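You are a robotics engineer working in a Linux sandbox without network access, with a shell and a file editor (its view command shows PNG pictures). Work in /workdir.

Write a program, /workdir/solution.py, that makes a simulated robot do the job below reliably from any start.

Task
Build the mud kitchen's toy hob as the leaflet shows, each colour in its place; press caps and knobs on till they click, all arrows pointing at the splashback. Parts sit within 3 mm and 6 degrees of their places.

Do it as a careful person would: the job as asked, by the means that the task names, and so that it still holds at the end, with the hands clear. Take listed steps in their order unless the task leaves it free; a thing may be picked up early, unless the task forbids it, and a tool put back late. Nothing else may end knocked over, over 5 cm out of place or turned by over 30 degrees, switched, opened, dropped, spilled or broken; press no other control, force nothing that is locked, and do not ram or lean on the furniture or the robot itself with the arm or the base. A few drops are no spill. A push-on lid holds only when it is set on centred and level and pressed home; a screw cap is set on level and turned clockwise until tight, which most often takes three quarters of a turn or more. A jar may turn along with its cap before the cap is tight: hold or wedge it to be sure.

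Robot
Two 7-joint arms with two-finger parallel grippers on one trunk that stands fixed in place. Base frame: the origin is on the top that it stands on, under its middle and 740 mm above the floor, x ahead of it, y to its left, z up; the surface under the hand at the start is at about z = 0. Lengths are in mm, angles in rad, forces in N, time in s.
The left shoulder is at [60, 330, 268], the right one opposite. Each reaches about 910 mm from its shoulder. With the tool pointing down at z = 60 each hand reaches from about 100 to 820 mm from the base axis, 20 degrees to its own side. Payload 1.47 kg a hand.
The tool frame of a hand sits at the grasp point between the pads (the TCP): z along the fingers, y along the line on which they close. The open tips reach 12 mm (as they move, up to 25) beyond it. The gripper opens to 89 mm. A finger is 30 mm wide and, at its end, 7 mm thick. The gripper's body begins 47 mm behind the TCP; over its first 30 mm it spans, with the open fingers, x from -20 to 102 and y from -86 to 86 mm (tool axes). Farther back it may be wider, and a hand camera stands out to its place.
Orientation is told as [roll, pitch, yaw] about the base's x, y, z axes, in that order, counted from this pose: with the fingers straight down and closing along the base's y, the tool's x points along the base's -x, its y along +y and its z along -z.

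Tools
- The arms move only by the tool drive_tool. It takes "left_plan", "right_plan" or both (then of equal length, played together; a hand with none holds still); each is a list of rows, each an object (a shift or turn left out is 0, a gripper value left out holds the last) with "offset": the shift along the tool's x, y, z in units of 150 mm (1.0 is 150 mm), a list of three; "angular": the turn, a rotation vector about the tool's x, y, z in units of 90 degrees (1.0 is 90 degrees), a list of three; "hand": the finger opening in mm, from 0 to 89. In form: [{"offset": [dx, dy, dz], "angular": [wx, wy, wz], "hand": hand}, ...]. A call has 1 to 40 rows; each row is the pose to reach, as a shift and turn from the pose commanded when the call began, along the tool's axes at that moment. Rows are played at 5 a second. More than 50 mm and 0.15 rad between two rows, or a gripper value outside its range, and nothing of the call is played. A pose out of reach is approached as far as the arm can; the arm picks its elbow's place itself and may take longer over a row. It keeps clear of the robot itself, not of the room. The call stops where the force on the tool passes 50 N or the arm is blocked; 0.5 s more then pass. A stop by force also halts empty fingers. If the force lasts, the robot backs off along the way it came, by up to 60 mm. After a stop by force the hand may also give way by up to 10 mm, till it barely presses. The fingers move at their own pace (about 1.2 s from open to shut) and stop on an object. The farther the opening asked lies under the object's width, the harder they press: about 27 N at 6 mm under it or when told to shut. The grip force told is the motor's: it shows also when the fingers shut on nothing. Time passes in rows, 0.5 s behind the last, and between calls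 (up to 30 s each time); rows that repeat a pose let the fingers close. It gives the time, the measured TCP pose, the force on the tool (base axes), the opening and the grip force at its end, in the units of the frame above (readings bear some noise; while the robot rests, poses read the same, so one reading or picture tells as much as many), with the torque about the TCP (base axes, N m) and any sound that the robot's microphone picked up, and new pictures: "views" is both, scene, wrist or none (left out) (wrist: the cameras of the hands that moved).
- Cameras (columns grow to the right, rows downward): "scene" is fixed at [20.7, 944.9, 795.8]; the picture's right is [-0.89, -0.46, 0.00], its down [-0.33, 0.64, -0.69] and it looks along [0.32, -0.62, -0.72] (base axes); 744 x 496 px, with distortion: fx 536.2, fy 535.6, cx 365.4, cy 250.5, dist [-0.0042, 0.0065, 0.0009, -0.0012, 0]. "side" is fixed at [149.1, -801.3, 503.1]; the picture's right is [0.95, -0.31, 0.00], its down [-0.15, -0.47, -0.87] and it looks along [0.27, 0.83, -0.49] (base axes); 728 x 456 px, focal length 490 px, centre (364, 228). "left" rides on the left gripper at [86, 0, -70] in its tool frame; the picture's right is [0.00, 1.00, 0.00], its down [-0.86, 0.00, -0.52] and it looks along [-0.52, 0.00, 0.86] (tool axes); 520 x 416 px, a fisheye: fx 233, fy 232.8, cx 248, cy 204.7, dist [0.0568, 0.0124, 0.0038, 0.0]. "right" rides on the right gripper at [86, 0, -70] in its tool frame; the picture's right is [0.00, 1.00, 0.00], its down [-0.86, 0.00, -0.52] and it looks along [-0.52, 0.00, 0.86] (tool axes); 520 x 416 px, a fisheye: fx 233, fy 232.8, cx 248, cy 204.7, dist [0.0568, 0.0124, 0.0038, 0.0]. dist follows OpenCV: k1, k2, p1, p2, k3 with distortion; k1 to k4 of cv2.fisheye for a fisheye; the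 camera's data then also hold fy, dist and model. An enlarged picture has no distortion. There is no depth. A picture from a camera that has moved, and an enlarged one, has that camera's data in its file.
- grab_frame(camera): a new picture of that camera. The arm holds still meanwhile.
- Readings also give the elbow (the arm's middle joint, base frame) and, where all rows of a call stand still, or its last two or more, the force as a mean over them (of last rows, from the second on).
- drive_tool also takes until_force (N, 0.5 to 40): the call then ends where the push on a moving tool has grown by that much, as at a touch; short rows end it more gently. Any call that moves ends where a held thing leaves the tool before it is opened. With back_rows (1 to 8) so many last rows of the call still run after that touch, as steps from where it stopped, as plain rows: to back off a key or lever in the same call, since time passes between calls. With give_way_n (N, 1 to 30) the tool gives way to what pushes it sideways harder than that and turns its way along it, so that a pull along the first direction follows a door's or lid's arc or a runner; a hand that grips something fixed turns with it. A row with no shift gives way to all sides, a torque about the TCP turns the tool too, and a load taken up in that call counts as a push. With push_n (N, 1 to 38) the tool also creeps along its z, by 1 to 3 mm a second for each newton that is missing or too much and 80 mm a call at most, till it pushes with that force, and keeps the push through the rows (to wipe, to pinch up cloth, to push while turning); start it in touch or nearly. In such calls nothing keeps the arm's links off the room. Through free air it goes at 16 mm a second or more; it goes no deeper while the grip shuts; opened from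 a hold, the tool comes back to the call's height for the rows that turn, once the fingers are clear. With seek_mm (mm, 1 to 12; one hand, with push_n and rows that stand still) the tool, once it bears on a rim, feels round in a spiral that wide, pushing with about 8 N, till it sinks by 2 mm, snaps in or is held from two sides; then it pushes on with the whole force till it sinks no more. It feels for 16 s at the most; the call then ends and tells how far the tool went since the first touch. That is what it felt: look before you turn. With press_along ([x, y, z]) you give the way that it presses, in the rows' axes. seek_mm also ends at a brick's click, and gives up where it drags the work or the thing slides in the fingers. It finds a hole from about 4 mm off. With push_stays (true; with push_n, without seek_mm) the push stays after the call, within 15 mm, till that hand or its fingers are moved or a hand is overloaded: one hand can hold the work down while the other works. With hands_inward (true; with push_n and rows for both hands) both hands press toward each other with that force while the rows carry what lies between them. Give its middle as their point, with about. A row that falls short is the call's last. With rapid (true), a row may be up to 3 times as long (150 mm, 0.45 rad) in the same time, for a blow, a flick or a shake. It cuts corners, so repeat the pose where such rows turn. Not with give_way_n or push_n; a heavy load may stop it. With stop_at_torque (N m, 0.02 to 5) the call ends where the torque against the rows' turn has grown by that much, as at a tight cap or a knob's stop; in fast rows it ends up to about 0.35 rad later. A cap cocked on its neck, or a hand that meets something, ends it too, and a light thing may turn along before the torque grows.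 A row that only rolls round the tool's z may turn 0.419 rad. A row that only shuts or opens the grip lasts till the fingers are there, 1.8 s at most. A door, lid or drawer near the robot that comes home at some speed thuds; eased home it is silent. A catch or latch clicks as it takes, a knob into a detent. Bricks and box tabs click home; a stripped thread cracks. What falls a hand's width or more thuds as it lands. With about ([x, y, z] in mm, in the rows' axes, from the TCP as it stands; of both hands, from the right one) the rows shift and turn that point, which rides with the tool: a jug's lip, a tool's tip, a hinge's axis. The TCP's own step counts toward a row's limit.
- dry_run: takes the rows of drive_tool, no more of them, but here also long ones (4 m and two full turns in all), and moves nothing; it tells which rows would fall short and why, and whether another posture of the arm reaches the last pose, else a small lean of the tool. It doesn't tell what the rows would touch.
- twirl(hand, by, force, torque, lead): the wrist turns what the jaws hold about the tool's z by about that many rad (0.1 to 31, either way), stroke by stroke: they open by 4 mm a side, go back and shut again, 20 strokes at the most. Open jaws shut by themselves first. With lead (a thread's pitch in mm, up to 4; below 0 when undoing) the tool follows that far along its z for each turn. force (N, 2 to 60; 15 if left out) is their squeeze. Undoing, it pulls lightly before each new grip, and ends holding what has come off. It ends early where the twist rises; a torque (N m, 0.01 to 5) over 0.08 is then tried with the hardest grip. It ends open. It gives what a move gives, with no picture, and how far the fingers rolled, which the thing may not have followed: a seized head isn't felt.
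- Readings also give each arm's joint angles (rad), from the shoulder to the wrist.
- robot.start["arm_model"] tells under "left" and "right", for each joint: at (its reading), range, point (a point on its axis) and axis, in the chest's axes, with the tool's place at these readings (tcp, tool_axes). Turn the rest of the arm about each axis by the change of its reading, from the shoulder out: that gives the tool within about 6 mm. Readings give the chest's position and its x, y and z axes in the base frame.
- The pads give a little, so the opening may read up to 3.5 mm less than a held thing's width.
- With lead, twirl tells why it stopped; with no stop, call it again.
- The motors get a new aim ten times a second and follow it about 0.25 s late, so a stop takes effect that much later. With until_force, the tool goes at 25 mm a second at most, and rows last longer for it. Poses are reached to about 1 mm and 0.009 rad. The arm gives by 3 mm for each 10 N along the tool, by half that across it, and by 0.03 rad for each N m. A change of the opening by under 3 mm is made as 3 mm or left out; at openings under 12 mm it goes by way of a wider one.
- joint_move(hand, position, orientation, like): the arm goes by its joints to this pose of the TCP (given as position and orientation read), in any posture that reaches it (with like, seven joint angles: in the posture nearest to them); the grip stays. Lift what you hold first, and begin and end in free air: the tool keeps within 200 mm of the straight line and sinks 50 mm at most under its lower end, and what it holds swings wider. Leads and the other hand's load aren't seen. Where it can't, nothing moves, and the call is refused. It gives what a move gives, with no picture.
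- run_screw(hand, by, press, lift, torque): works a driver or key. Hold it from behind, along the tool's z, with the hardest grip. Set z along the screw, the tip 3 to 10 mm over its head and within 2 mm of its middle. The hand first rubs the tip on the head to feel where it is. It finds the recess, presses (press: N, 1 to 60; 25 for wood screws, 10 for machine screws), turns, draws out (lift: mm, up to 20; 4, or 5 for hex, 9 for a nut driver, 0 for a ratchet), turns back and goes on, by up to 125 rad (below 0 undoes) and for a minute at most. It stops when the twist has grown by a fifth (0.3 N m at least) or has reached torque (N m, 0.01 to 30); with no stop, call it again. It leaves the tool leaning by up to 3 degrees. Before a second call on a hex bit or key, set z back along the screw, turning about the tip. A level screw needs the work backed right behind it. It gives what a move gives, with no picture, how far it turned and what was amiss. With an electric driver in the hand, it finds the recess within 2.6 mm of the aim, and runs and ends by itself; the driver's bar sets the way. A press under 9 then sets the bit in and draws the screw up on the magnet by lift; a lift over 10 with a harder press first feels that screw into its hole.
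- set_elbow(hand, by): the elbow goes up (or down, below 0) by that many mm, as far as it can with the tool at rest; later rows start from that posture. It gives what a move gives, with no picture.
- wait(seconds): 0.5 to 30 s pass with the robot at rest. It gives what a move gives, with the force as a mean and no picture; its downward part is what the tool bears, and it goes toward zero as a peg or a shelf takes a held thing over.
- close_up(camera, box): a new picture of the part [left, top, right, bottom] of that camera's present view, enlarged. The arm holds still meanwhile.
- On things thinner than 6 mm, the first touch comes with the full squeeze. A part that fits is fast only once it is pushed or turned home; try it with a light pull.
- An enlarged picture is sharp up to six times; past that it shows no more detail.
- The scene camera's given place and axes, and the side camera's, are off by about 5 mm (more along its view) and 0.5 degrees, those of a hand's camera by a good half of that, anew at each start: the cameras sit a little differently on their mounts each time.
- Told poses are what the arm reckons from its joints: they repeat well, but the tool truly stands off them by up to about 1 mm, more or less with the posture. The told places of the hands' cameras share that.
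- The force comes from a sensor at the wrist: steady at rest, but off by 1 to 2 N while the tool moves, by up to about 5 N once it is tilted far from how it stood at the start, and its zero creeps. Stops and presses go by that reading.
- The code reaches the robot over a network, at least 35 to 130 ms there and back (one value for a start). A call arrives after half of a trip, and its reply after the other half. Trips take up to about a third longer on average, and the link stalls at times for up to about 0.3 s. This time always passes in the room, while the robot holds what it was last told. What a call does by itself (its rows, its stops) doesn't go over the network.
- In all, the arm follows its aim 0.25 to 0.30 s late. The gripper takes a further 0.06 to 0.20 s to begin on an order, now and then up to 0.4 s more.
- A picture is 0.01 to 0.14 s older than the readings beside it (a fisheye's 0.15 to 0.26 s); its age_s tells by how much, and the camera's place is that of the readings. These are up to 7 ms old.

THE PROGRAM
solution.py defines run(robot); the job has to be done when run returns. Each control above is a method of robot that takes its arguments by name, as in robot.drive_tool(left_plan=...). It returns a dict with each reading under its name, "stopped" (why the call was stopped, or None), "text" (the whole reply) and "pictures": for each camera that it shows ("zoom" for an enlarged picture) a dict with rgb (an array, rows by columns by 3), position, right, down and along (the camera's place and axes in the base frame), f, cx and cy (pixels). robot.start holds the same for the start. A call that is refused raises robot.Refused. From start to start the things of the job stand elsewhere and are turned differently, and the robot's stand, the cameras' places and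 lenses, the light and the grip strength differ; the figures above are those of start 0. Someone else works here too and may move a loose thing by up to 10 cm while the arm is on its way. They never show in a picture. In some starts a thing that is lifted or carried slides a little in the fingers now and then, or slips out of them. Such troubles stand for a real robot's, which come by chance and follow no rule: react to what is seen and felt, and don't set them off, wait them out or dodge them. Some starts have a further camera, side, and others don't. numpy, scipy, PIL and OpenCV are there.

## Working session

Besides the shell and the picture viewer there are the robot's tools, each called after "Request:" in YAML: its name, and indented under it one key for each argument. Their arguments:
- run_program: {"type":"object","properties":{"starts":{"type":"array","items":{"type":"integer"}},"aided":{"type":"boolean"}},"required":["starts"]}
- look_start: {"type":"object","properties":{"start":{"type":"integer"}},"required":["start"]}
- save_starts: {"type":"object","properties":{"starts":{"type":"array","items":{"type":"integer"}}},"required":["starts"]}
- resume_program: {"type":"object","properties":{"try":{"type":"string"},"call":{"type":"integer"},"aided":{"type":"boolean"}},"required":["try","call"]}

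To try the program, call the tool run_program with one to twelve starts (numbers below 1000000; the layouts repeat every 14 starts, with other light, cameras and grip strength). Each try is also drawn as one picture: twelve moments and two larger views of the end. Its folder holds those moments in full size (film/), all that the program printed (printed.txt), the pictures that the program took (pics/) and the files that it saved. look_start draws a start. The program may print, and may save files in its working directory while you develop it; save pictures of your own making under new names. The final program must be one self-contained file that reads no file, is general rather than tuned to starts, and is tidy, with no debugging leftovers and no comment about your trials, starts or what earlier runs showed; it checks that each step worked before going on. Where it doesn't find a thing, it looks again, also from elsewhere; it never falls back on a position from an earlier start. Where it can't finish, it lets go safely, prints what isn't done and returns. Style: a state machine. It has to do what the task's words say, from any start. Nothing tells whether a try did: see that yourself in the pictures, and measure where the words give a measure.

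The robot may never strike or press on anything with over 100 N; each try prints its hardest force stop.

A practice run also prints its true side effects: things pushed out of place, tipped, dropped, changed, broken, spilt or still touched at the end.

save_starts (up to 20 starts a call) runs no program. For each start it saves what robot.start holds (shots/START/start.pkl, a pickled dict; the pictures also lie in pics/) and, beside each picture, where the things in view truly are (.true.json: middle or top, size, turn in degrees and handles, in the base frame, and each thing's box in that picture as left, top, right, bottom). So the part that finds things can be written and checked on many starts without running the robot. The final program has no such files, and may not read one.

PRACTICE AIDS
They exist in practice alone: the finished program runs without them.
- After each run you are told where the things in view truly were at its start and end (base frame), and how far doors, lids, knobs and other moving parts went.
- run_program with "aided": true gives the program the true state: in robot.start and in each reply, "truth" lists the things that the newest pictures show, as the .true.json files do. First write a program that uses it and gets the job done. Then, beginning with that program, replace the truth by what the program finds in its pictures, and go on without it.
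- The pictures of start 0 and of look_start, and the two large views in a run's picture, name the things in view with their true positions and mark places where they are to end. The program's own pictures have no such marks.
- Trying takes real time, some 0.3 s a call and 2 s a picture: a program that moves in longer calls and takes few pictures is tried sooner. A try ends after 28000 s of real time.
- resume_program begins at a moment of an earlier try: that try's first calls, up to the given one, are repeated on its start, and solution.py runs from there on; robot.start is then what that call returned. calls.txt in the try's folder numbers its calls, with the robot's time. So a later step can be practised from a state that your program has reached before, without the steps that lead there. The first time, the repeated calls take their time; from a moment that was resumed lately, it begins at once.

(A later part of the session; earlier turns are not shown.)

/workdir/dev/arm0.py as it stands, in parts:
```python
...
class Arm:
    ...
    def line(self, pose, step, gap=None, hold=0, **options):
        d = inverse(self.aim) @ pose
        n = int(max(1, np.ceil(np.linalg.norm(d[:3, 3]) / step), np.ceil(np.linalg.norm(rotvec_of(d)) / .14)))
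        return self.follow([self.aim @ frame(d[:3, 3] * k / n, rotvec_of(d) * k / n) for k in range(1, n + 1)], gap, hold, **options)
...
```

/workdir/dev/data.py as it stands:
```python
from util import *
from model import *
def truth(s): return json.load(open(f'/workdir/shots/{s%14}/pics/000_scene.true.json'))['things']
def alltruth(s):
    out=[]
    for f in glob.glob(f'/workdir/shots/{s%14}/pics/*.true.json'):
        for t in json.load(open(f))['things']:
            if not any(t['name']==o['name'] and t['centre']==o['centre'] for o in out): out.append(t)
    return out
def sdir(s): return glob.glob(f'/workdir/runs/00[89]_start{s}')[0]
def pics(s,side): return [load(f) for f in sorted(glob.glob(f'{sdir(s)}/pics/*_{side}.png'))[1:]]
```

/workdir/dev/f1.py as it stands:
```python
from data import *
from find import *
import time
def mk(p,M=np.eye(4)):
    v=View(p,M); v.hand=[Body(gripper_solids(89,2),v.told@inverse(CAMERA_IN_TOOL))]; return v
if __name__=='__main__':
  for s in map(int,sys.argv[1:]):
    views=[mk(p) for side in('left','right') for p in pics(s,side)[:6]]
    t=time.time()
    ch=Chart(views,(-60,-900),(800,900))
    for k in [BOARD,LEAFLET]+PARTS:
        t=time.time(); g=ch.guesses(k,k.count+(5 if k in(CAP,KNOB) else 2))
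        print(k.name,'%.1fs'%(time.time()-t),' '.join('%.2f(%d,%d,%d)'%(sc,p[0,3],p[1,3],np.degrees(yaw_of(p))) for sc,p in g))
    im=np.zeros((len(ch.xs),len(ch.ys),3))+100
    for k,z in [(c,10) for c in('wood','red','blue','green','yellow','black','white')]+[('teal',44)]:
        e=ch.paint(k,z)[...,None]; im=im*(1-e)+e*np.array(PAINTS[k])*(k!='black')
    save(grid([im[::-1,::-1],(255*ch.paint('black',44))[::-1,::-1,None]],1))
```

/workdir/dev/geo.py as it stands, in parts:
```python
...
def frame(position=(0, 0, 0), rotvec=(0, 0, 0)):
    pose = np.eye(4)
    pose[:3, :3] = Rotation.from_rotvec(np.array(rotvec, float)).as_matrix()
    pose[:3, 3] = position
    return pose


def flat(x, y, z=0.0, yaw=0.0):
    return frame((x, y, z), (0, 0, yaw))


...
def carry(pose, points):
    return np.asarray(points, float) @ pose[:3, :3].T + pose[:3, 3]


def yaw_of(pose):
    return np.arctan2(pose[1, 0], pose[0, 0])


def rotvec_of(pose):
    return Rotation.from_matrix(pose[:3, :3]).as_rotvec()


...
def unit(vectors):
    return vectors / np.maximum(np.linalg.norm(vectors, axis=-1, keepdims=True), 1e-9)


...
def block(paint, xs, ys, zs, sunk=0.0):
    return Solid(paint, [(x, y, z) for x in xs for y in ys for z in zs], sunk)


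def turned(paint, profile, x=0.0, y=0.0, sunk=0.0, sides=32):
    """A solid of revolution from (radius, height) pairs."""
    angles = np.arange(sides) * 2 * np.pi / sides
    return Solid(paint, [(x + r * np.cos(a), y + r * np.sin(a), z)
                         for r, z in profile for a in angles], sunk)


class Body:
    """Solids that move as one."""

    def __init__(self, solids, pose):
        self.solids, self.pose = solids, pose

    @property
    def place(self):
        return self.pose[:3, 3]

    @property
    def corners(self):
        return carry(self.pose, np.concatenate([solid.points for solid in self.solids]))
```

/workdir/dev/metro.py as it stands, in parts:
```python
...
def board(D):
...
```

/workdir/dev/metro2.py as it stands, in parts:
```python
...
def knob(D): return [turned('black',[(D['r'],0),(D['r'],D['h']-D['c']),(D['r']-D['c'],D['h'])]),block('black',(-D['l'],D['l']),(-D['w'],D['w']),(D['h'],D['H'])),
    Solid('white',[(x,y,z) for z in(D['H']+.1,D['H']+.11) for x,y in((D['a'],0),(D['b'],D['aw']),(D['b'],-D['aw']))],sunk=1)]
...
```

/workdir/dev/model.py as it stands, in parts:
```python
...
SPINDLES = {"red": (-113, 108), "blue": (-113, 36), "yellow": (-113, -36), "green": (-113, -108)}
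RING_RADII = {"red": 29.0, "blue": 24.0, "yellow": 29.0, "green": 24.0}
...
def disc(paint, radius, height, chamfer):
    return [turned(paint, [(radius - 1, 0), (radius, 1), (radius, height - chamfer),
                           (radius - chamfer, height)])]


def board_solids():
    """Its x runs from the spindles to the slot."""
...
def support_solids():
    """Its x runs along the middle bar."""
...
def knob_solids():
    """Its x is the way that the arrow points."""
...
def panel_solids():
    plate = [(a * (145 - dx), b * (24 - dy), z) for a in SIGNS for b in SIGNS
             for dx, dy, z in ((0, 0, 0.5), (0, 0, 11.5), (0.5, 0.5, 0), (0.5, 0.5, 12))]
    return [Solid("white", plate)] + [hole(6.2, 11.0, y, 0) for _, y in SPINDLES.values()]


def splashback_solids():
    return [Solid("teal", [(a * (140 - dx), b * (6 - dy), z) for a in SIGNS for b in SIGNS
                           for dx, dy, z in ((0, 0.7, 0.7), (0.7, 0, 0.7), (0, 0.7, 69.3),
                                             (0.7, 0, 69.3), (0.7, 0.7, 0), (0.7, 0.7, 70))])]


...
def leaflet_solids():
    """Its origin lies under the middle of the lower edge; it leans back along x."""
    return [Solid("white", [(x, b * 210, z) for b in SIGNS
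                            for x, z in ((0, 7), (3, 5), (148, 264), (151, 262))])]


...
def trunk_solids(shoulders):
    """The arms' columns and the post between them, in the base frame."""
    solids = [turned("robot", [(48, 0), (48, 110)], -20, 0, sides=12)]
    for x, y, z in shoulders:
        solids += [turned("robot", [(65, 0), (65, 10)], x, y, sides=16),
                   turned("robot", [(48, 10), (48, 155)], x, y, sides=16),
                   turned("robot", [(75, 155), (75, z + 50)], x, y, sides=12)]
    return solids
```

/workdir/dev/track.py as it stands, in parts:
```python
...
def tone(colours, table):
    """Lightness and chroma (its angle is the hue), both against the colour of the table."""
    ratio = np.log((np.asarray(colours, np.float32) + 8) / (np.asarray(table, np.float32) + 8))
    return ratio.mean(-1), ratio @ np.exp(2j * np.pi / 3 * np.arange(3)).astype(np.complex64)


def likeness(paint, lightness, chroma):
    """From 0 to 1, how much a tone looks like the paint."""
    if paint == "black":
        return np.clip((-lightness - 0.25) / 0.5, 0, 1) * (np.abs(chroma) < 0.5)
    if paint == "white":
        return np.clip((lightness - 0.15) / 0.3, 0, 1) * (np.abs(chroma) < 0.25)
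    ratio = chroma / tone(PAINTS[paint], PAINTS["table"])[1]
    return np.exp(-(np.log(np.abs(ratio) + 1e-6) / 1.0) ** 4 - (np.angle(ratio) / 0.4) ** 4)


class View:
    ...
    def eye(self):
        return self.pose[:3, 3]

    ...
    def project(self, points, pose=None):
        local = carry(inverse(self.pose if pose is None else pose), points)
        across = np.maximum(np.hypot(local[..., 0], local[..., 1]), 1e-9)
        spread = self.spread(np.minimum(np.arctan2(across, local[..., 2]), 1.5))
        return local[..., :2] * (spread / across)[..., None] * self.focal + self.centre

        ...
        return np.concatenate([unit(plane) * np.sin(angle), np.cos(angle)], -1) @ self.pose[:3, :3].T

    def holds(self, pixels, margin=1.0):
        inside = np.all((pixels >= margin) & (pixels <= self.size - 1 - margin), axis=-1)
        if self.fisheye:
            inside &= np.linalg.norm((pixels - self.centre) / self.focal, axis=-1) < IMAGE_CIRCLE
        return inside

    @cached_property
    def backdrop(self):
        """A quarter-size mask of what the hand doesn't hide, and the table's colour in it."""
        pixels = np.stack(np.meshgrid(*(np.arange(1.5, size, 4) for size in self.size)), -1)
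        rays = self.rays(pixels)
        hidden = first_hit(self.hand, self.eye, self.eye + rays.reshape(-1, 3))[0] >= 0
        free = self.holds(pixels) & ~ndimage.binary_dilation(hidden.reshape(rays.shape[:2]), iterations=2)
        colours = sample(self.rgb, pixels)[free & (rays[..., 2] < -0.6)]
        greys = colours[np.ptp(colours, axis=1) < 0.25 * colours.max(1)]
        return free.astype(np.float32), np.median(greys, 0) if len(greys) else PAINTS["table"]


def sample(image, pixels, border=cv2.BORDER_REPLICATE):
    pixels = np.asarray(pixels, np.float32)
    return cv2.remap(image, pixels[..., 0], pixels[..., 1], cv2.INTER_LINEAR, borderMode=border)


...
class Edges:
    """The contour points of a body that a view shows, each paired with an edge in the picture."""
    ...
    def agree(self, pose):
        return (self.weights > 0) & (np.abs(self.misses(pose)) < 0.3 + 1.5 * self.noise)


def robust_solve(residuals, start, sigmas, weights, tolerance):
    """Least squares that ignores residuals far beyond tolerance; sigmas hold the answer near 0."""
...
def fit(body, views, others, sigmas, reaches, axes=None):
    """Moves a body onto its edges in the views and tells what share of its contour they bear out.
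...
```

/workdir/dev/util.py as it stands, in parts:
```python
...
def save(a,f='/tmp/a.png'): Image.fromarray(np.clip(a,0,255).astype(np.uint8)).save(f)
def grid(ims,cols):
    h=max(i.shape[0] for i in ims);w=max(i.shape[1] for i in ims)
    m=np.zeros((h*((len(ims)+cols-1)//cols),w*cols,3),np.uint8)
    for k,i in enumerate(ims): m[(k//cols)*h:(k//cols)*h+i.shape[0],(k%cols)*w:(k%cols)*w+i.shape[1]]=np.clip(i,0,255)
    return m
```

View /tmp/a.png

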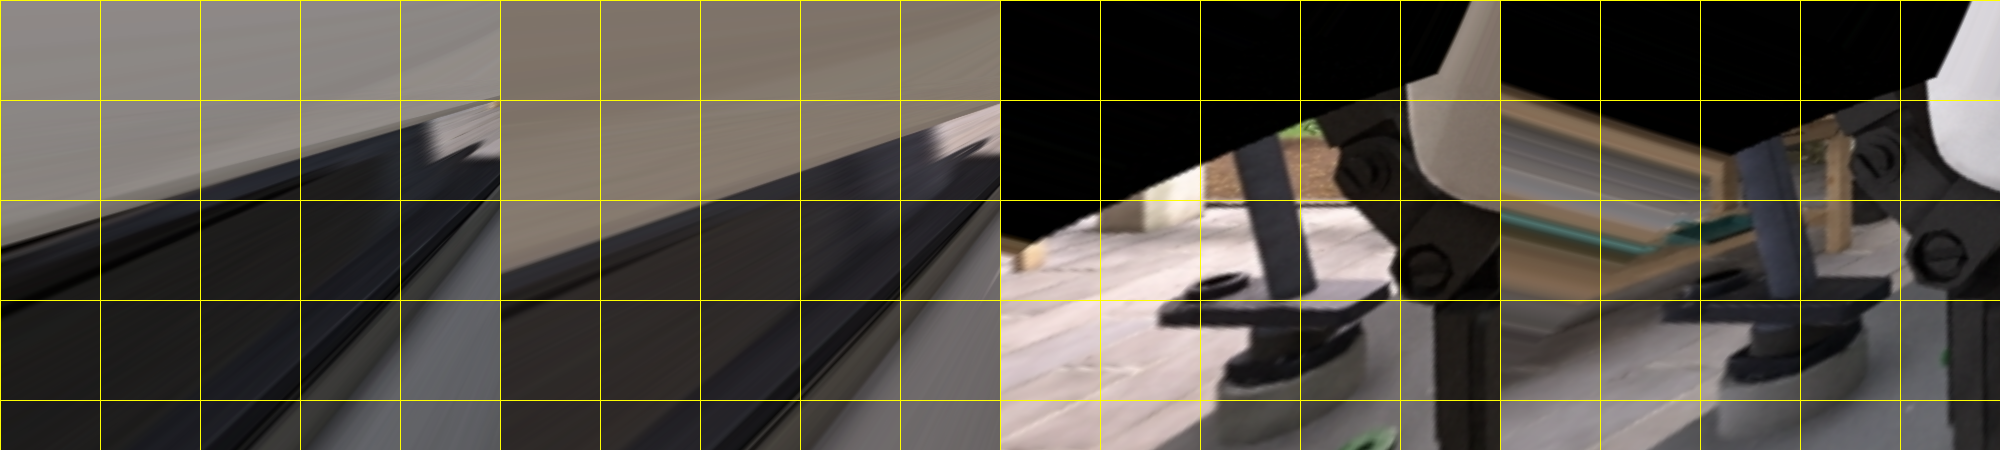

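View /tmp/b.png

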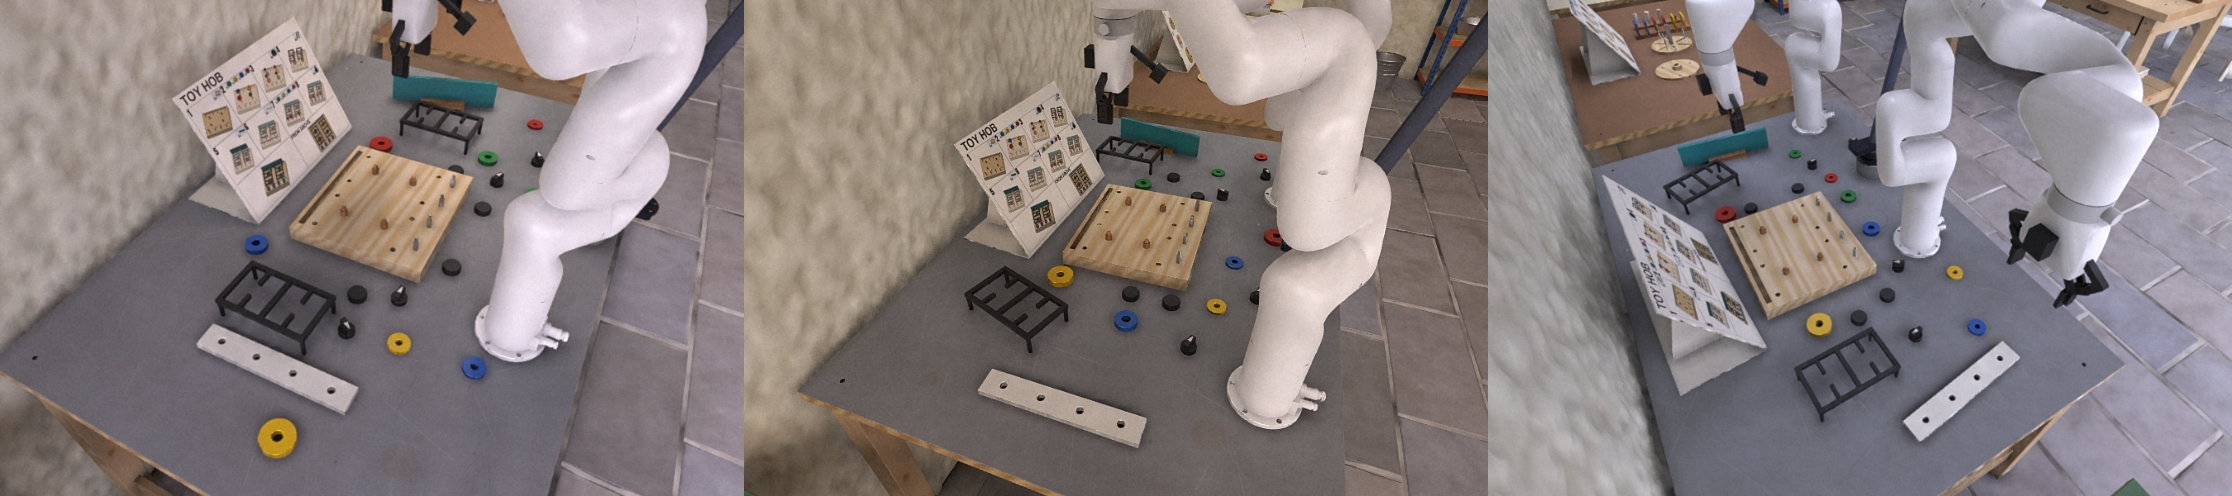

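```bash
cd /workdir/dev; python3 - <<'E'
m=open('model.py').read()
m=m.replace('''    """The arms' columns and the post between them, in the base frame."""
    solids = [turned("robot", [(48, 0), (48, 110)], -20, 0, sides=12)]
''','''    """The arms' columns and the mast between them, in the base frame."""
    solids = [turned("robot", [(55, 0), (55, 75)], -8, 0, sides=12),
              block("robot", (-115, 55), (-45, 45), (75, 105)),
              block("robot", (-115, 15), (-22, 22), (105, 400))]
''')
open('model.py','w').write(m)
g=open('geo.py').read()
g=g.replace('''    @property
    def corners(self):''','''    @cached_property
    def extent(self):
        return max(np.linalg.norm(solid.points[:, :2], axis=1).max() for solid in self.solids)

    @property
    def corners(self):''')
open('geo.py','w').write(g)
E
cat > find.py <<'E'
from model import *  # dev
# ---------------------------------------------------------------- finding things

ON_TABLE = (20, 20, 0, 0, 0, 0.3)       # how freely a thing that lies flat may shift and turn in a fit
BORNE_OUT = 0.5                         # the share of its contour that shows a thing to be there


class Chart:
    """Views laid over each other as a map of level planes."""

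    def __init__(self, views, low, high, cell):
        self.views, self.cell = views, cell
        self.xs, self.ys = (np.arange(a, b, cell) for a, b in zip(low, high))
        self.layers = {}

    def layer(self, z):
        """For each view the cells that it covers, how well it sees them, and their tones."""
        pieces = []
        for view in self.views:
            rows, columns = (np.nonzero(np.abs(axis - at) < 1.1 * view.eye[2])[0]
                             for axis, at in zip((self.xs, self.ys), view.eye))
            if len(rows) and len(columns):
                cells = np.meshgrid(self.xs[rows], self.ys[columns], [z], indexing="ij")
                points = np.concatenate(cells, -1)
                pixels = view.project(points)
                free, table = view.backdrop
                steepness = np.maximum(unit(view.eye - points)[..., 2] - 0.65, 0)
                pieces.append((np.s_[rows[0]:rows[-1] + 1, columns[0]:columns[-1] + 1],
                               sample(free, (pixels - 1.5) / 4, cv2.BORDER_CONSTANT) * steepness ** 2,
                               tone(sample(view.rgb, pixels), table)))
        return pieces

    def paint(self, paint, z):
        if z not in self.layers:
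            self.layers[z] = self.layer(z)
        total = np.zeros((len(self.xs), len(self.ys)), np.float32)
        weights = np.full_like(total, 1e-3)
        for window, weight, tones in self.layers[z]:
            total[window] += weight * likeness(paint, *tones)
            weights[window] += weight
        return total / weights

    def stencil(self, body, border):
        """Positive on the body as seen from above, negative in a border round it."""
        half = int((body.extent + border) / self.cell) + 2
        inside = np.zeros((2 * half + 1,) * 2, np.uint8)
        for solid in body.solids:
            corners = (carry(body.pose, solid.points)[:, 1::-1] / self.cell + half) * 16
            cv2.fillConvexPoly(inside, cv2.convexHull(corners.astype(np.int32)), 1, shift=4)
        around = (cv2.distanceTransform(1 - inside, cv2.DIST_L2, 3) <= border / self.cell) & (inside == 0)
        return (inside / inside.sum() - around / around.sum()).astype(np.float32)

    def matches(self, solids, z, yaws, count, border=8.0):
        """The count places (x, y, yaw) where the plane at z looks most like the solids, with scores."""
        paint = self.paint(solids[0].paint, z)
        best, best_yaw = np.full(paint.shape, -1, np.float32), np.zeros(paint.shape)
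        for yaw in yaws:
            stencil = self.stencil(Body(solids, flat(0, 0, 0, yaw)), border)
            score = cv2.filter2D(paint, -1, stencil, borderType=cv2.BORDER_CONSTANT)
            best_yaw[score > best] = yaw
            best = np.maximum(best, score)
        found, apart = [], min(Body(solids, None).extent + 10, 70)
        for _ in range(count):
            row, column = np.unravel_index(best.argmax(), best.shape)
            found.append((best[row, column], self.xs[row], self.ys[column], best_yaw[row, column]))
            cv2.circle(best, (int(column), int(row)), int(apart / self.cell), -1, -1)
        return found


def best_views(views, place, count):
    """The views that show a place from nearest and most steeply."""
    def merit(view):
        pixel = view.project(place[None, None])
        shown = sample(view.backdrop[0], (pixel - 1.5) / 4, cv2.BORDER_CONSTANT)[0, 0]
        return (shown + 0.1) * unit(view.eye - place)[2] ** 2 / np.linalg.norm(view.eye - place)
    return sorted(views, key=merit, reverse=True)[:count]


def read_arrow(knob, views):
    """Turns a knob's pose to where its white arrow points."""
    arrow = knob.solids[-1]
    chart = Chart(views, knob.place[:2] - 24, knob.place[:2] + 24, 0.5)
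    (_, x, y, yaw), = chart.matches([arrow], knob.place[2] + arrow.middle[2],
                                    np.arange(0, 2 * np.pi, 0.1), 1, border=3.0)
    if np.linalg.norm(knob.place[:2] - (x, y)) < 8:
        knob.pose = flat(x, y, knob.place[2], yaw)


def candidates(chart, kind, others):
    """Things of a kind where the chart suggests them, each fitted to the views and rated."""
    extent = Body(kind.solids, None).extent
    solids = [solid for solid in kind.solids if not solid.sunk
              and solid.points[:, 2].min() <= kind.level <= solid.points[:, 2].max() + 3]
    yaws = np.arange(0, np.pi, 10 / extent) if extent > 50 else [0.0]
    rated = []
    for score, x, y, yaw in chart.matches(solids, kind.level, yaws, 3 * kind.count if extent < 50 else 3):
        for turn in kind.doubts if score > 0.15 else ():
            thing = Thing(kind, flat(x, y, kind.rest, yaw + turn))
            if kind is LEAFLET:
                thing.pose = thing.pose @ flat(-75, 0)
            views = best_views(chart.views, thing.place, 3)
            if kind is KNOB:
                read_arrow(thing, views)
            reaches = (20, 10, 5, 3, 2) if extent > 50 else (6, 3, 2)
            rated.append((fit(thing, views, others, ON_TABLE, reaches), score, thing))
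    return rated
E
cat > kit.py <<'E'
E
python3 - <<'E'
m=open('/workdir/dev/model.py').read()
m+='''

@dataclass(eq=False)
class Kind:
    name: str
    solids: list
    count: int
    level: float                # height at which its outline is looked for
    doubts: tuple = (0.0,)      # turns that this outline leaves open
    rest: float = 0.0           # height of its foot while it waits on the table


class Thing(Body):
    def __init__(self, kind, pose):
        super().__init__(kind.solids, pose)
        self.kind = kind


BOARD = Kind("board", board_solids(), 1, 30, tuple(np.arange(4) * np.pi / 2))
LEAFLET = Kind("leaflet", leaflet_solids(), 1, 20, (0.0, np.pi))
RINGS = {colour: Kind(colour + " ring", disc(colour, radius, 13, 1), 1, 10)
         for colour, radius in RING_RADII.items()}
COLLARS = {colour: Kind(colour + " collar", disc(colour, 20.5, 8, 1), 1, 10) for colour in SPINDLES}
CAP = Kind("cap", disc("black", 19, 14, 2), 4, 10)
KNOB = Kind("knob", knob_solids(), 4, 10)
SUPPORT = Kind("pan support", support_solids(), 2, 44)
PANEL = Kind("knob panel", panel_solids(), 1, 10)
SPLASHBACK = Kind("splashback", splashback_solids(), 1, 44, rest=6.0)
PARTS = [*RINGS.values(), *COLLARS.values(), CAP, KNOB, SUPPORT, PANEL, SPLASHBACK]
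'''
open('/workdir/dev/model.py','w').write(m)
f=open('/workdir/dev/find.py').read()
f+='''

def calibrate(board, views):
    """How the camera of the views sits on its mount, from the board seen from several sides."""
    sigmas = np.array([4, 4, 4, 0.008, 0.008, 0.008, 20, 20, 0.1])
    change, start = np.zeros(9), board.pose

    def unpack(by):
        return frame(by[:3], by[3:6]), start @ flat(by[6], by[7], 0, by[8])

    def misses(by):
        mount, pose = unpack(by)
        return np.concatenate([edges.misses(pose, edges.view.told @ mount) for edges in found])

    for reach in (12, 6, 3, 1.5, 1):
        mount, board.pose = unpack(change)
        for view in views:
            view.pose = view.told @ mount
        found = [Edges(view, board, [], reach) for view in views]
        change = robust_solve(misses, change, sigmas, np.concatenate([edges.weights for edges in found]),
                              max(reach / 2, 0.6))
    mount, board.pose = unpack(change)
    return mount
'''
open('/workdir/dev/find.py','w').write(f)
t=open('/workdir/dev/track.py').read()
t=t.replace("np.clip((-lightness - 0.25) / 0.5, 0, 1)","np.clip((-lightness - 0.15) / 0.5, 0, 1)")
open('/workdir/dev/track.py','w').write(t)
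E
cat > f2.py <<'E'
from f1 import *
def fmt(q,sc,t): return '%.2f/%.2f(%.0f,%.0f,%.0f)'%(q,sc,*t.place[:2],np.degrees(yaw_of(t.pose)))
for s in map(int,sys.argv[1:]):
    V={side:[mk(p) for p in pics(s,side)] for side in('left','right')}
    views=V['left'][:6]+V['right'][:6]
    t=time.time()
    r=candidates(Chart(views,(100,-600),(750,600),4),BOARD,[]); r.sort(key=lambda a:-a[0]); board=r[0][2]
    print(s,'board',truth(s)[0]['centre'],truth(s)[0]['yaw']+90,' '.join(fmt(*a) for a in r[:3]),'%.1fs'%(time.time()-t))
    for side in V:
        if not V[side]: continue
        M=calibrate(board,V[side][6:10]); print(side,M[:3,3],np.degrees(rotvec_of(M)),board.place,np.degrees(yaw_of(board.pose)).round(2))
        for v in V[side]: v.pose=v.told@M
    ch=Chart(views,(-20,board.place[1]-620),(760,board.place[1]+620),2)
    for k in [LEAFLET]+PARTS:
        t=time.time(); r=candidates(ch,k,[board]); r.sort(key=lambda a:-a[0])
        print(k.name,'%.1fs'%(time.time()-t),' '.join(fmt(*a) for a in r[:10 if k.count==4 else 3]))
E
python3 f2.py 140 152
```

```text
140 board [398.0, 143.0, 33.0] 1.0 0.60/0.67(398,145,2) 0.32/0.54(401,73,2) 0.28/0.50(396,218,2) 1.9s
left [-1.11  0.9   2.8 ] [0.23 0.08 0.03] [397.05 145.08   0.  ] 1.6
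right [-0.85  2.32  2.18] [-0.05  0.09 -0.38] [397.37 143.93   0.  ] 1.67
leaflet 1.4s 0.22/0.56(526,117,-0) 0.21/0.55(678,108,-1) 0.17/0.42(683,195,179)
red ring 0.3s 0.92/0.80(516,-72,6) 0.00/0.50(196,-344,0)
blue ring 0.2s 0.94/0.84(586,362,2) 0.25/0.70(95,440,5)
yellow ring 0.2s 0.88/0.87(315,686,1) 0.00/0.50(226,446,0)
green ring 0.2s 0.90/0.77(259,-140,-1) 0.26/0.63(131,-58,-8)
red collar 0.2s 0.93/0.74(195,-345,-2) 0.23/0.27(518,-60,-3) 0.22/0.30(515,-81,8)
blue collar 0.2s 0.92/0.75(92,432,-0) 0.35/0.50(591,364,10) 0.09/0.17(560,361,-1)
yellow collar 0.2s 0.77/0.80(224,445,-6) 0.22/0.35(324,677,-5) 0.12/0.27(293,695,-4)
green collar 0.2s 0.93/0.83(123,-58,-1) 0.31/0.51(255,-137,4)
cap 0.2s 0.94/0.65(210,43,19) 0.93/0.71(339,384,-2) 0.92/0.46(310,-56,16) 0.88/0.58(208,238,4) 0.42/0.54(315,461,1) 0.41/0.61(208,-66,-10) 0.37/0.66(149,-186,-14) 0.35/0.61(269,350,15) 0.35/0.35(377,539,7) 0.34/0.44(687,170,2)
knob 1.1s 0.91/0.49(318,464,148) 0.87/0.66(211,-63,-119) 0.85/0.57(266,355,-91) 0.78/0.66(147,-183,-57) 0.32/0.37(541,521,21) 0.29/0.36(693,172,-0) 0.28/0.43(335,384,2) 0.22/0.35(541,446,19) 0.21/0.34(571,-300,8) 0.21/0.46(206,41,-10)
pan support 0.8s 0.98/0.67(449,486,89) 0.84/0.61(403,-193,89) 0.44/0.37(537,485,89)
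knob panel 0.5s 0.89/0.83(389,584,1) 0.64/0.59(462,586,1) 0.59/0.59(318,582,1)
splashback 0.7s 0.80/0.54(454,-336,17) 0.56/0.43(418,-348,17) 0.43/0.45(534,-311,17)
152 board [411.0, 162.0, 33.0] -3.0 0.25/0.66(416,192,-3) 0.24/0.46(417,237,-2) 0.24/0.58(412,112,-3) 2.0s
left [ 4.83 -1.31  3.79] [ 0.24 -1.33  1.71] [413.93 192.5    0.  ] -4.87
right [0.59 2.08 2.28] [ 0.33  0.05 -0.12] [412.1  199.35   0.  ] -2.43
leaflet 1.3s 0.23/0.34(824,210,174) 0.21/0.47(679,97,-2) 0.20/0.44(523,95,-2)
red ring 0.3s 0.61/0.78(511,-67,3) 0.15/0.40(336,-367,2)
blue ring 0.2s 0.51/0.68(374,406,2) 0.30/0.58(148,514,1)
yellow ring 0.2s 0.52/0.83(513,375,-4) 0.08/0.48(187,298,15)
green ring 0.2s 0.50/0.67(417,-66,2) 0.21/0.65(114,-105,-2)
red collar 0.2s 0.85/0.68(345,-366,-8) 0.26/0.32(503,-63,18) 0.25/0.31(508,-87,-6)
blue collar 0.2s 0.45/0.56(145,507,-1) 0.21/0.48(377,409,-23)
yellow collar 0.2s 0.26/0.54(196,302,4) 0.20/0.31(506,381,-9) 0.16/0.25(514,370,-5)
green collar 0.2s 0.65/0.73(108,-111,3) 0.31/0.50(418,-70,0)
cap 0.2s 0.51/0.58(306,384,1) 0.46/0.47(248,-122,14) 0.41/0.47(145,417,1) 0.41/0.55(78,85,9) 0.38/0.60(219,-14,0) 0.29/0.44(551,-142,-5) 0.28/0.48(212,510,-5) 0.28/0.56(331,567,7) 0.24/0.40(634,539,-3) 0.23/0.47(666,169,7)
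knob 1.1s 0.89/0.49(250,-118,50) 0.67/0.57(217,-18,-37) 0.53/0.47(213,507,-73) 0.52/0.58(327,567,71) 0.32/0.52(555,-138,15) 0.29/0.42(75,82,-2) 0.28/0.49(674,171,-8) 0.28/0.42(148,808,1) 0.26/0.56(13,804,-12) 0.25/0.49(546,-275,2)
pan support 0.8s 0.73/0.54(463,-187,91) 0.50/0.48(564,495,98) 0.43/0.31(551,-186,91)
knob panel 0.5s 0.51/0.80(406,652,167) 0.36/0.58(476,635,167) 0.33/0.55(336,669,167)
splashback 0.6s 0.55/0.38(504,-287,3) 0.42/0.28(469,-288,2) 0.32/0.31(621,-282,2)
```

```bash
cd /workdir/dev; cat > /tmp/w.py <<'E'
import sys;sys.path.insert(0,'/workdir/dev')
from f1 import *
ims=[]
for s in (152,151,141,143):
    V={side:[mk(p) for p in pics(s,side)] for side in('left','right')}
    views=V['left'][:6]+V['right'][:6]
    ch=Chart(views,(100,-500),(850,600),2.5)
    ims+=[255*np.stack([ch.paint('wood',30),ch.paint('white',30),ch.paint('black',30)],-1)[::-1,::-1]]
V={side:[mk(p) for p in pics(152,side)] for side in('left','right')}
ims+=[v.rgb for v in V['left'][3:5]+V['right'][4:6]]
save(grid(ims,4))
E
python3 /tmp/w.py
```

```text
(no output)
```

View /tmp/a.png

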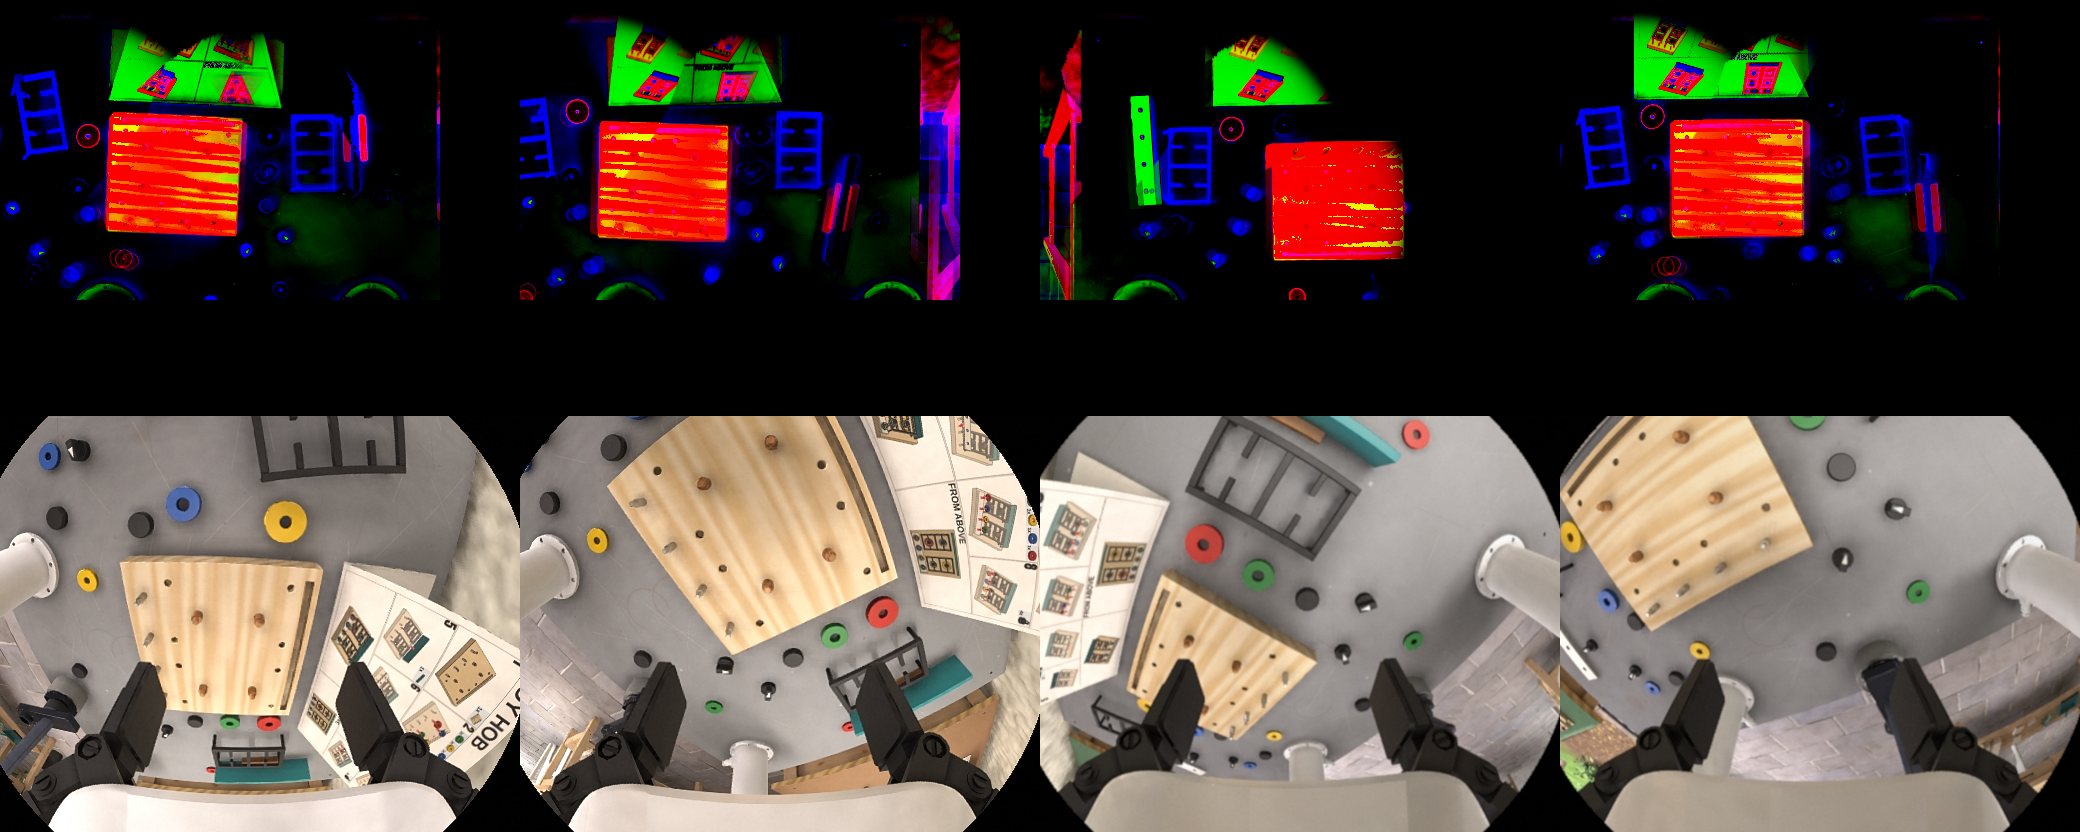

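```bash
cd /workdir/dev; python3 - <<'E'
m=open('model.py').read()
m=m.replace('''    """Its origin lies under the middle of the lower edge; it leans back along x."""''','''    """It leans back along its x."""''')
m=m.replace("((0, 7), (3, 5), (148, 264), (151, 262))","((-75, 7), (-72, 5), (73, 264), (76, 262))")
open('model.py','w').write(m)
f=open('find.py').read()
f=f.replace('''            if kind is LEAFLET:
                thing.pose = thing.pose @ flat(-75, 0)
''','')
f=f.replace("yaws, count, border=8.0):","yaws, count, border):")
f=f.replace("chart.matches(solids, kind.level, yaws, 3 * kind.count if extent < 50 else 3):","chart.matches(solids, kind.level, yaws, 3 * kind.count, max(8, extent / 6)):")
f+='''

def choose(rated, wanted):
    """The best-rated things that don't lie in each other, as many of each kind as are wanted."""
    chosen = []
    for rating, _, thing in sorted(rated, key=lambda entry: -entry[0] - 0.3 * entry[1]):
        room = sum(other.kind is thing.kind for other in chosen) < wanted.count(thing.kind)
        apart = all(np.linalg.norm(other.place[:2] - thing.place[:2])
                    > (60 if other.kind is thing.kind and thing.extent > 50 else 25) for other in chosen)
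        if rating > BORNE_OUT and room and apart:
            chosen.append(thing); thing.q=rating
    return chosen
'''
open('find.py','w').write(f)
E
cat > f2.py <<'E'
from f1 import *
import pickle
def fmt(q,sc,t): return '%.2f/%.2f(%.0f,%.0f,%.0f)'%(q,sc,*t.place[:2],np.degrees(yaw_of(t.pose)))
for s in map(int,sys.argv[1:]):
    V={side:[mk(p) for p in pics(s,side)] for side in('left','right')}
    views=V['left'][:6]+V['right'][:6]
    t=time.time()
    r=candidates(Chart(views,(100,-600),(750,600),4),BOARD,[]); r.sort(key=lambda a:-a[0]); board=r[0][2]
    print(s,'board',truth(s)[0]['centre'][:2],truth(s)[0]['yaw']+90,' '.join(fmt(*a) for a in r[:3]),end=' ')
    for side in V:
        if not V[side]: continue
        M=calibrate(board,V[side][6:10]); print(side[0],M[:3,3].round(1),board.place[:2].round(1),end=' ')
        for v in V[side]: v.pose=v.told@M
    ch=Chart(views,(-20,board.place[1]-620),(800,board.place[1]+620),2)
    r=candidates(ch,LEAFLET,[board]); r.sort(key=lambda a:-a[0]); print('\n  leaflet',' '.join(fmt(*a) for a in r[:3]),end=' ')
    rated=[a for k in PARTS for a in candidates(ch,k,[board])]
    ch_=choose(rated,[k for k in PARTS for _ in range(k.count)])
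    rest=[a for a in rated if a[2].extent<50 and all(np.linalg.norm(a[2].place-c.place)>12 or c.kind is not a[2].kind for c in ch_)]
    print('n',len(ch_),'worst',[(c.kind.name,round(c.q,2)) for c in sorted(ch_,key=lambda c:c.q)[:2]],'best false',[(a[2].kind.name,round(a[0],2)) for a in sorted(rest,key=lambda a:-a[0])[:1]],'%.0fs'%(time.time()-t))
    errs=[]
    for tr in alltruth(s)[1:]:
        d=[(np.linalg.norm(c.place[:2]-tr['centre'][:2]),c.kind.name) for c in ch_ if all(w in tr['name'] for w in c.kind.name.split())]
        errs.append((round(min(d)[0],1) if d else 999,tr['name']))
    print('   errs',sorted(errs)[::-1][:2]) if V['right'] else 0
    pickle.dump([(c.kind.name,c.pose) for c in [board,r[0][2]]+ch_],open(f'/tmp/found{s%14}.pkl','wb'))
E
sed -i '1i import numpy; numpy.set_printoptions(legacy="1.25")' f2.py
python3 f2.py 140 141 142 143 144 145 146 > /tmp/o1 & python3 f2.py 147 148 149 150 151 152 153 > /tmp/o2; wait; cat /tmp/o1 /tmp/o2
```

```text
140 board [398.0, 143.0] 1.0 0.59/0.89(398,145,2) 0.28/0.56(401,74,2) 0.27/0.56(396,218,2) l [-1.1  0.9  2.8] [397.  145.1] r [-0.9  2.3  2.2] [397.4 143.9] 
  leaflet 0.86/0.58(694,97,0) 0.48/0.37(672,-50,-180) 0.48/0.37(694,-43,0) n 20 worst [('yellow collar', 0.78), ('knob', 0.78)] best false [('cap', 0.44)] 10s
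   errs [(2.1, 'blue burner ring'), (1.9, 'white knob panel')]
141 board [343.0, -144.0] 181.0 0.79/0.85(346,-144,-179) 0.40/0.85(346,-143,1) 0.35/0.49(347,-217,-179) l [1.3 1.5 0.4] [ 344.8 -144.5] 
  leaflet 0.90/0.39(670,-44,1) 0.48/0.39(668,46,1) 0.41/0.32(667,103,1) n 11 worst [('yellow ring', 0.76), ('cap', 0.78)] best false [('blue collar', 0.48)] 7s
142 board [391.0, -35.0] 1.0 0.73/0.88(393,-39,1) 0.33/0.88(393,-39,-179) 0.27/0.88(407,-23,-89) l [-3.8 -0.9  1. ] [392.5 -34.4] 
  leaflet 0.79/0.29(673,-70,-4) 0.56/0.23(688,140,-4) 0.56/0.29(681,40,-4) n 15 worst [('knob', 0.68), ('cap', 0.72)] best false [('cap', 0.53)] 8s
143 board [404.0, 152.0] 0.0 0.45/0.88(404,155,-0) 0.29/0.56(404,83,-0) 0.22/0.88(403,154,180) l [1.  1.2 3.4] [403.1 152.9] r [-0.   1.6  5.5] [403.9 152.3] 
  leaflet 0.97/0.51(687,204,1) 0.61/0.36(686,310,1) 0.56/0.31(690,90,1) n 20 worst [('yellow collar', 0.55), ('splashback', 0.77)] best false [('cap', 0.39)] 9s
   errs [(2.1, 'blue knob collar'), (1.8, 'blue burner ring')]
144 board [333.0, -9.0] 1.0 0.61/0.94(332,-10,1) 0.30/0.94(332,-11,-179) 0.29/0.54(331,62,1) l [-1.5 -0.6 -4.3] [333.1  -8.8] 
  leaflet 0.97/0.39(607,-52,-4) 0.44/0.36(614,39,-4) 0.22/0.30(674,55,144) n 15 worst [('knob', 0.54), ('yellow collar', 0.68)] best false [('cap', 0.47)] 8s
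145 board [356.0, 208.0] -1.0 0.58/0.89(356,209,-1) 0.32/0.55(357,278,-1) 0.25/0.89(355,210,179) l [-0.6  3.1 -5.3] [356.  207.9] r [-0.1  0.2 -5.3] [356.1 208. ] 
  leaflet 0.94/0.28(617,231,3) 0.21/0.27(639,404,42) 0.19/0.31(687,357,143) n 20 worst [('splashback', 0.79), ('yellow collar', 0.84)] best false [('blue collar', 0.51)] 10s
   errs [(1.7, 'yellow burner ring'), (1.4, 'green burner ring')]
146 board [381.0, -245.0] 2.0 0.30/0.66(383,-188,3) 0.28/0.53(381,-143,3) 0.21/0.66(382,-198,-177) l [-0.9 -1.   3.3] [ 379.2 -187.7] 
  leaflet 0.13/0.20(575,187,-89) 0.07/0.20(640,266,-92) 0.06/0.20(557,222,109) n 10 worst [('knob', 0.66), ('cap', 0.7)] best false [('knob', 0.54)] 7s
147 board [410.0, -260.0] 3.0 0.48/0.57(408,-257,3) 0.24/0.57(422,-241,-87) 0.24/0.57(408,-257,-177) l [ 5.9 -1.3  4.1] [ 411.5 -259.6] 
  leaflet 0.08/0.20(476,174,-77) 0.07/0.20(505,238,93) 0.06/0.20(394,177,107) n 10 worst [('yellow ring', 0.72), ('knob', 0.79)] best false [('knob', 0.44)] 7s
148 board [421.0, 232.0] -2.0 0.75/0.90(421,231,-2) 0.35/0.54(424,302,-2) 0.34/0.90(421,231,178) l [-1.7 -0.2  0.1] [420.6 231.8] r [-1.4  1.1 -4.1] [421.2 231.8] 
  leaflet 0.98/0.50(679,195,1) 0.54/0.30(678,278,1) 0.50/0.35(677,345,1) n 20 worst [('yellow collar', 0.59), ('red ring', 0.64)] best false [('cap', 0.39)] 10s
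   errs [(2.2, 'green burner ring'), (1.6, 'red knob collar')]
149 board [372.0, 56.0] 0.0 0.63/0.94(375,56,0) 0.30/0.94(376,56,180) 0.26/0.55(374,129,0) l [-0.6  4.3 -0.6] [372.7  55.7] 
  leaflet 0.91/0.49(665,71,-2) 0.55/0.31(672,218,-3) 0.53/0.43(670,176,-3) n 16 worst [('yellow collar', 0.56), ('yellow ring', 0.59)] best false [('cap', 0.51)] 8s
150 board [385.0, 200.0] 0.0 0.56/0.92(384,204,0) 0.27/0.92(383,204,-180) 0.26/0.54(383,276,1) l [2.9 0.6 1. ] [384.9 198.7] r [3.8 0.5 5.5] [385.4 199.4] 
  leaflet 0.76/0.56(677,119,4) 0.47/0.33(687,-25,4) 0.42/0.41(669,241,4) n 19 worst [('cap', 0.78), ('red ring', 0.81)] best false [('yellow collar', 0.5)] 9s
   errs [(261.7, 'yellow knob collar'), (3.4, 'black burner cap')]
151 board [399.0, 241.0] -2.0 0.50/0.91(395,240,-2) 0.25/0.54(397,311,-1) 0.25/0.56(392,168,-2) l [ 4.7  0.3 -3.5] [399.2 241.6] r [ 1.3  1.1 -4.5] [399.5 242.1] 
  leaflet 0.89/0.41(676,168,1) 0.48/0.31(673,314,1) 0.26/0.25(576,305,-97) n 20 worst [('red ring', 0.76), ('yellow ring', 0.77)] best false [('knob', 0.41)] 9s
   errs [(2.0, 'blue burner ring'), (1.9, 'black burner cap')]
152 board [411.0, 162.0] -3.0 0.48/0.87(413,163,-3) 0.29/0.54(408,92,-3) 0.24/0.56(417,237,-2) l [-0.9  1.2  5.3] [410.4 162. ] r [0.7 2.  2. ] [410.6 162.5] 
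  leaflet 0.90/0.53(669,108,-3) 0.53/0.38(675,240,-3) 0.47/0.31(663,-33,-3) n 20 worst [('yellow collar', 0.57), ('splashback', 0.67)] best false [('cap', 0.47)] 9s
   errs [(2.8, 'yellow knob collar'), (2.4, 'blue knob collar')]
153 board [385.0, 250.0] 0.0 0.46/0.87(386,255,-0) 0.24/0.54(386,328,-0) 0.20/0.87(386,254,180) l [-1.2  1.9  5.6] [385.5 250.9] r [-0.6 -6.7  1. ] [385.1 251. ] 
  leaflet 0.91/0.52(647,166,2) 0.48/0.36(641,313,2) 0.40/0.36(651,24,2) n 20 worst [('yellow ring', 0.72), ('knob', 0.75)] best false [('cap', 0.38)] 9s
   errs [(2.3, 'blue burner ring'), (1.9, 'yellow burner ring')]
```

```bash
cd /workdir/dev; cat > dbg.py <<'E'
from f1 import *
def overlay(view,body,others=(),size=300,reach=2,pad=10):
    e=Edges(view,body,list(others),reach)
    px=view.project(body.corners); lo,hi=px.min(0)-pad,px.max(0)+pad
    c=(lo+hi)/2; k=size/max(hi-lo)
    A=np.array([[k,0,size/2-k*c[0]],[0,k,size/2-k*c[1]]])
    im=cv2.warpAffine(view.rgb,A,(size,size),flags=cv2.INTER_CUBIC).clip(0,255).astype(np.uint8)
    ok=e.agree(body.pose) if len(e.local) else []
    for p,n,o,g,w in zip(e.pixels,e.normal,e.offset,ok,e.weights):
        a=A@[*p,1]; b=A@[*(p+n*o),1]
        cv2.line(im,tuple(a.round().astype(int).tolist()),tuple(b.round().astype(int).tolist()),(255,0,0) if w else (0,0,255),1)
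        cv2.circle(im,tuple(a.round().astype(int).tolist()),1,(0,255,0) if g else (255,0,255),-1)
    return im
KINDS={k.name:k for k in PARTS+[BOARD,LEAFLET]}
E
cat > /tmp/y.py <<'E'
import sys;sys.path.insert(0,'/workdir/dev')
from dbg import *
ims=[]
for s in (150,143,152,148):
    V={side:[mk(p) for p in pics(s,side)] for side in('left','right')}
    tb=truth(s)[0]; board=Thing(BOARD,flat(*tb['centre'][:2],0,np.radians(tb['yaw']+90)))
    for side in V:
        M=calibrate(board,V[side][6:10])
        for v in V[side]: v.pose=v.told@M
    views=V['left'][:6]+V['right'][:6]
    tr=[t for t in alltruth(s) if t['name']=='yellow knob collar'][0]
    th=Thing(COLLARS['yellow'],flat(*tr['centre'][:2]))
    vs=best_views(views,th.place,3)
    print(tr['centre'],fit(th,vs,[board],ON_TABLE,(6,3,2)),th.place)
    ims+=[overlay(v,th,[board]) for v in vs]
save(grid(ims,6))
E
python3 /tmp/y.py
```

```text
[73.0, 233.0, 4.0] 0.4918032786885246 [ 69.53 235.98   0.  ]
[166.0, 324.0, 4.0] 0.5538461538461539 [164.8  324.84   0.  ]
[185.0, 294.0, 4.0] 0.5797101449275363 [182.57 295.41   0.  ]
[207.0, 320.0, 4.0] 0.5942028985507246 [206.11 319.4    0.  ]
```

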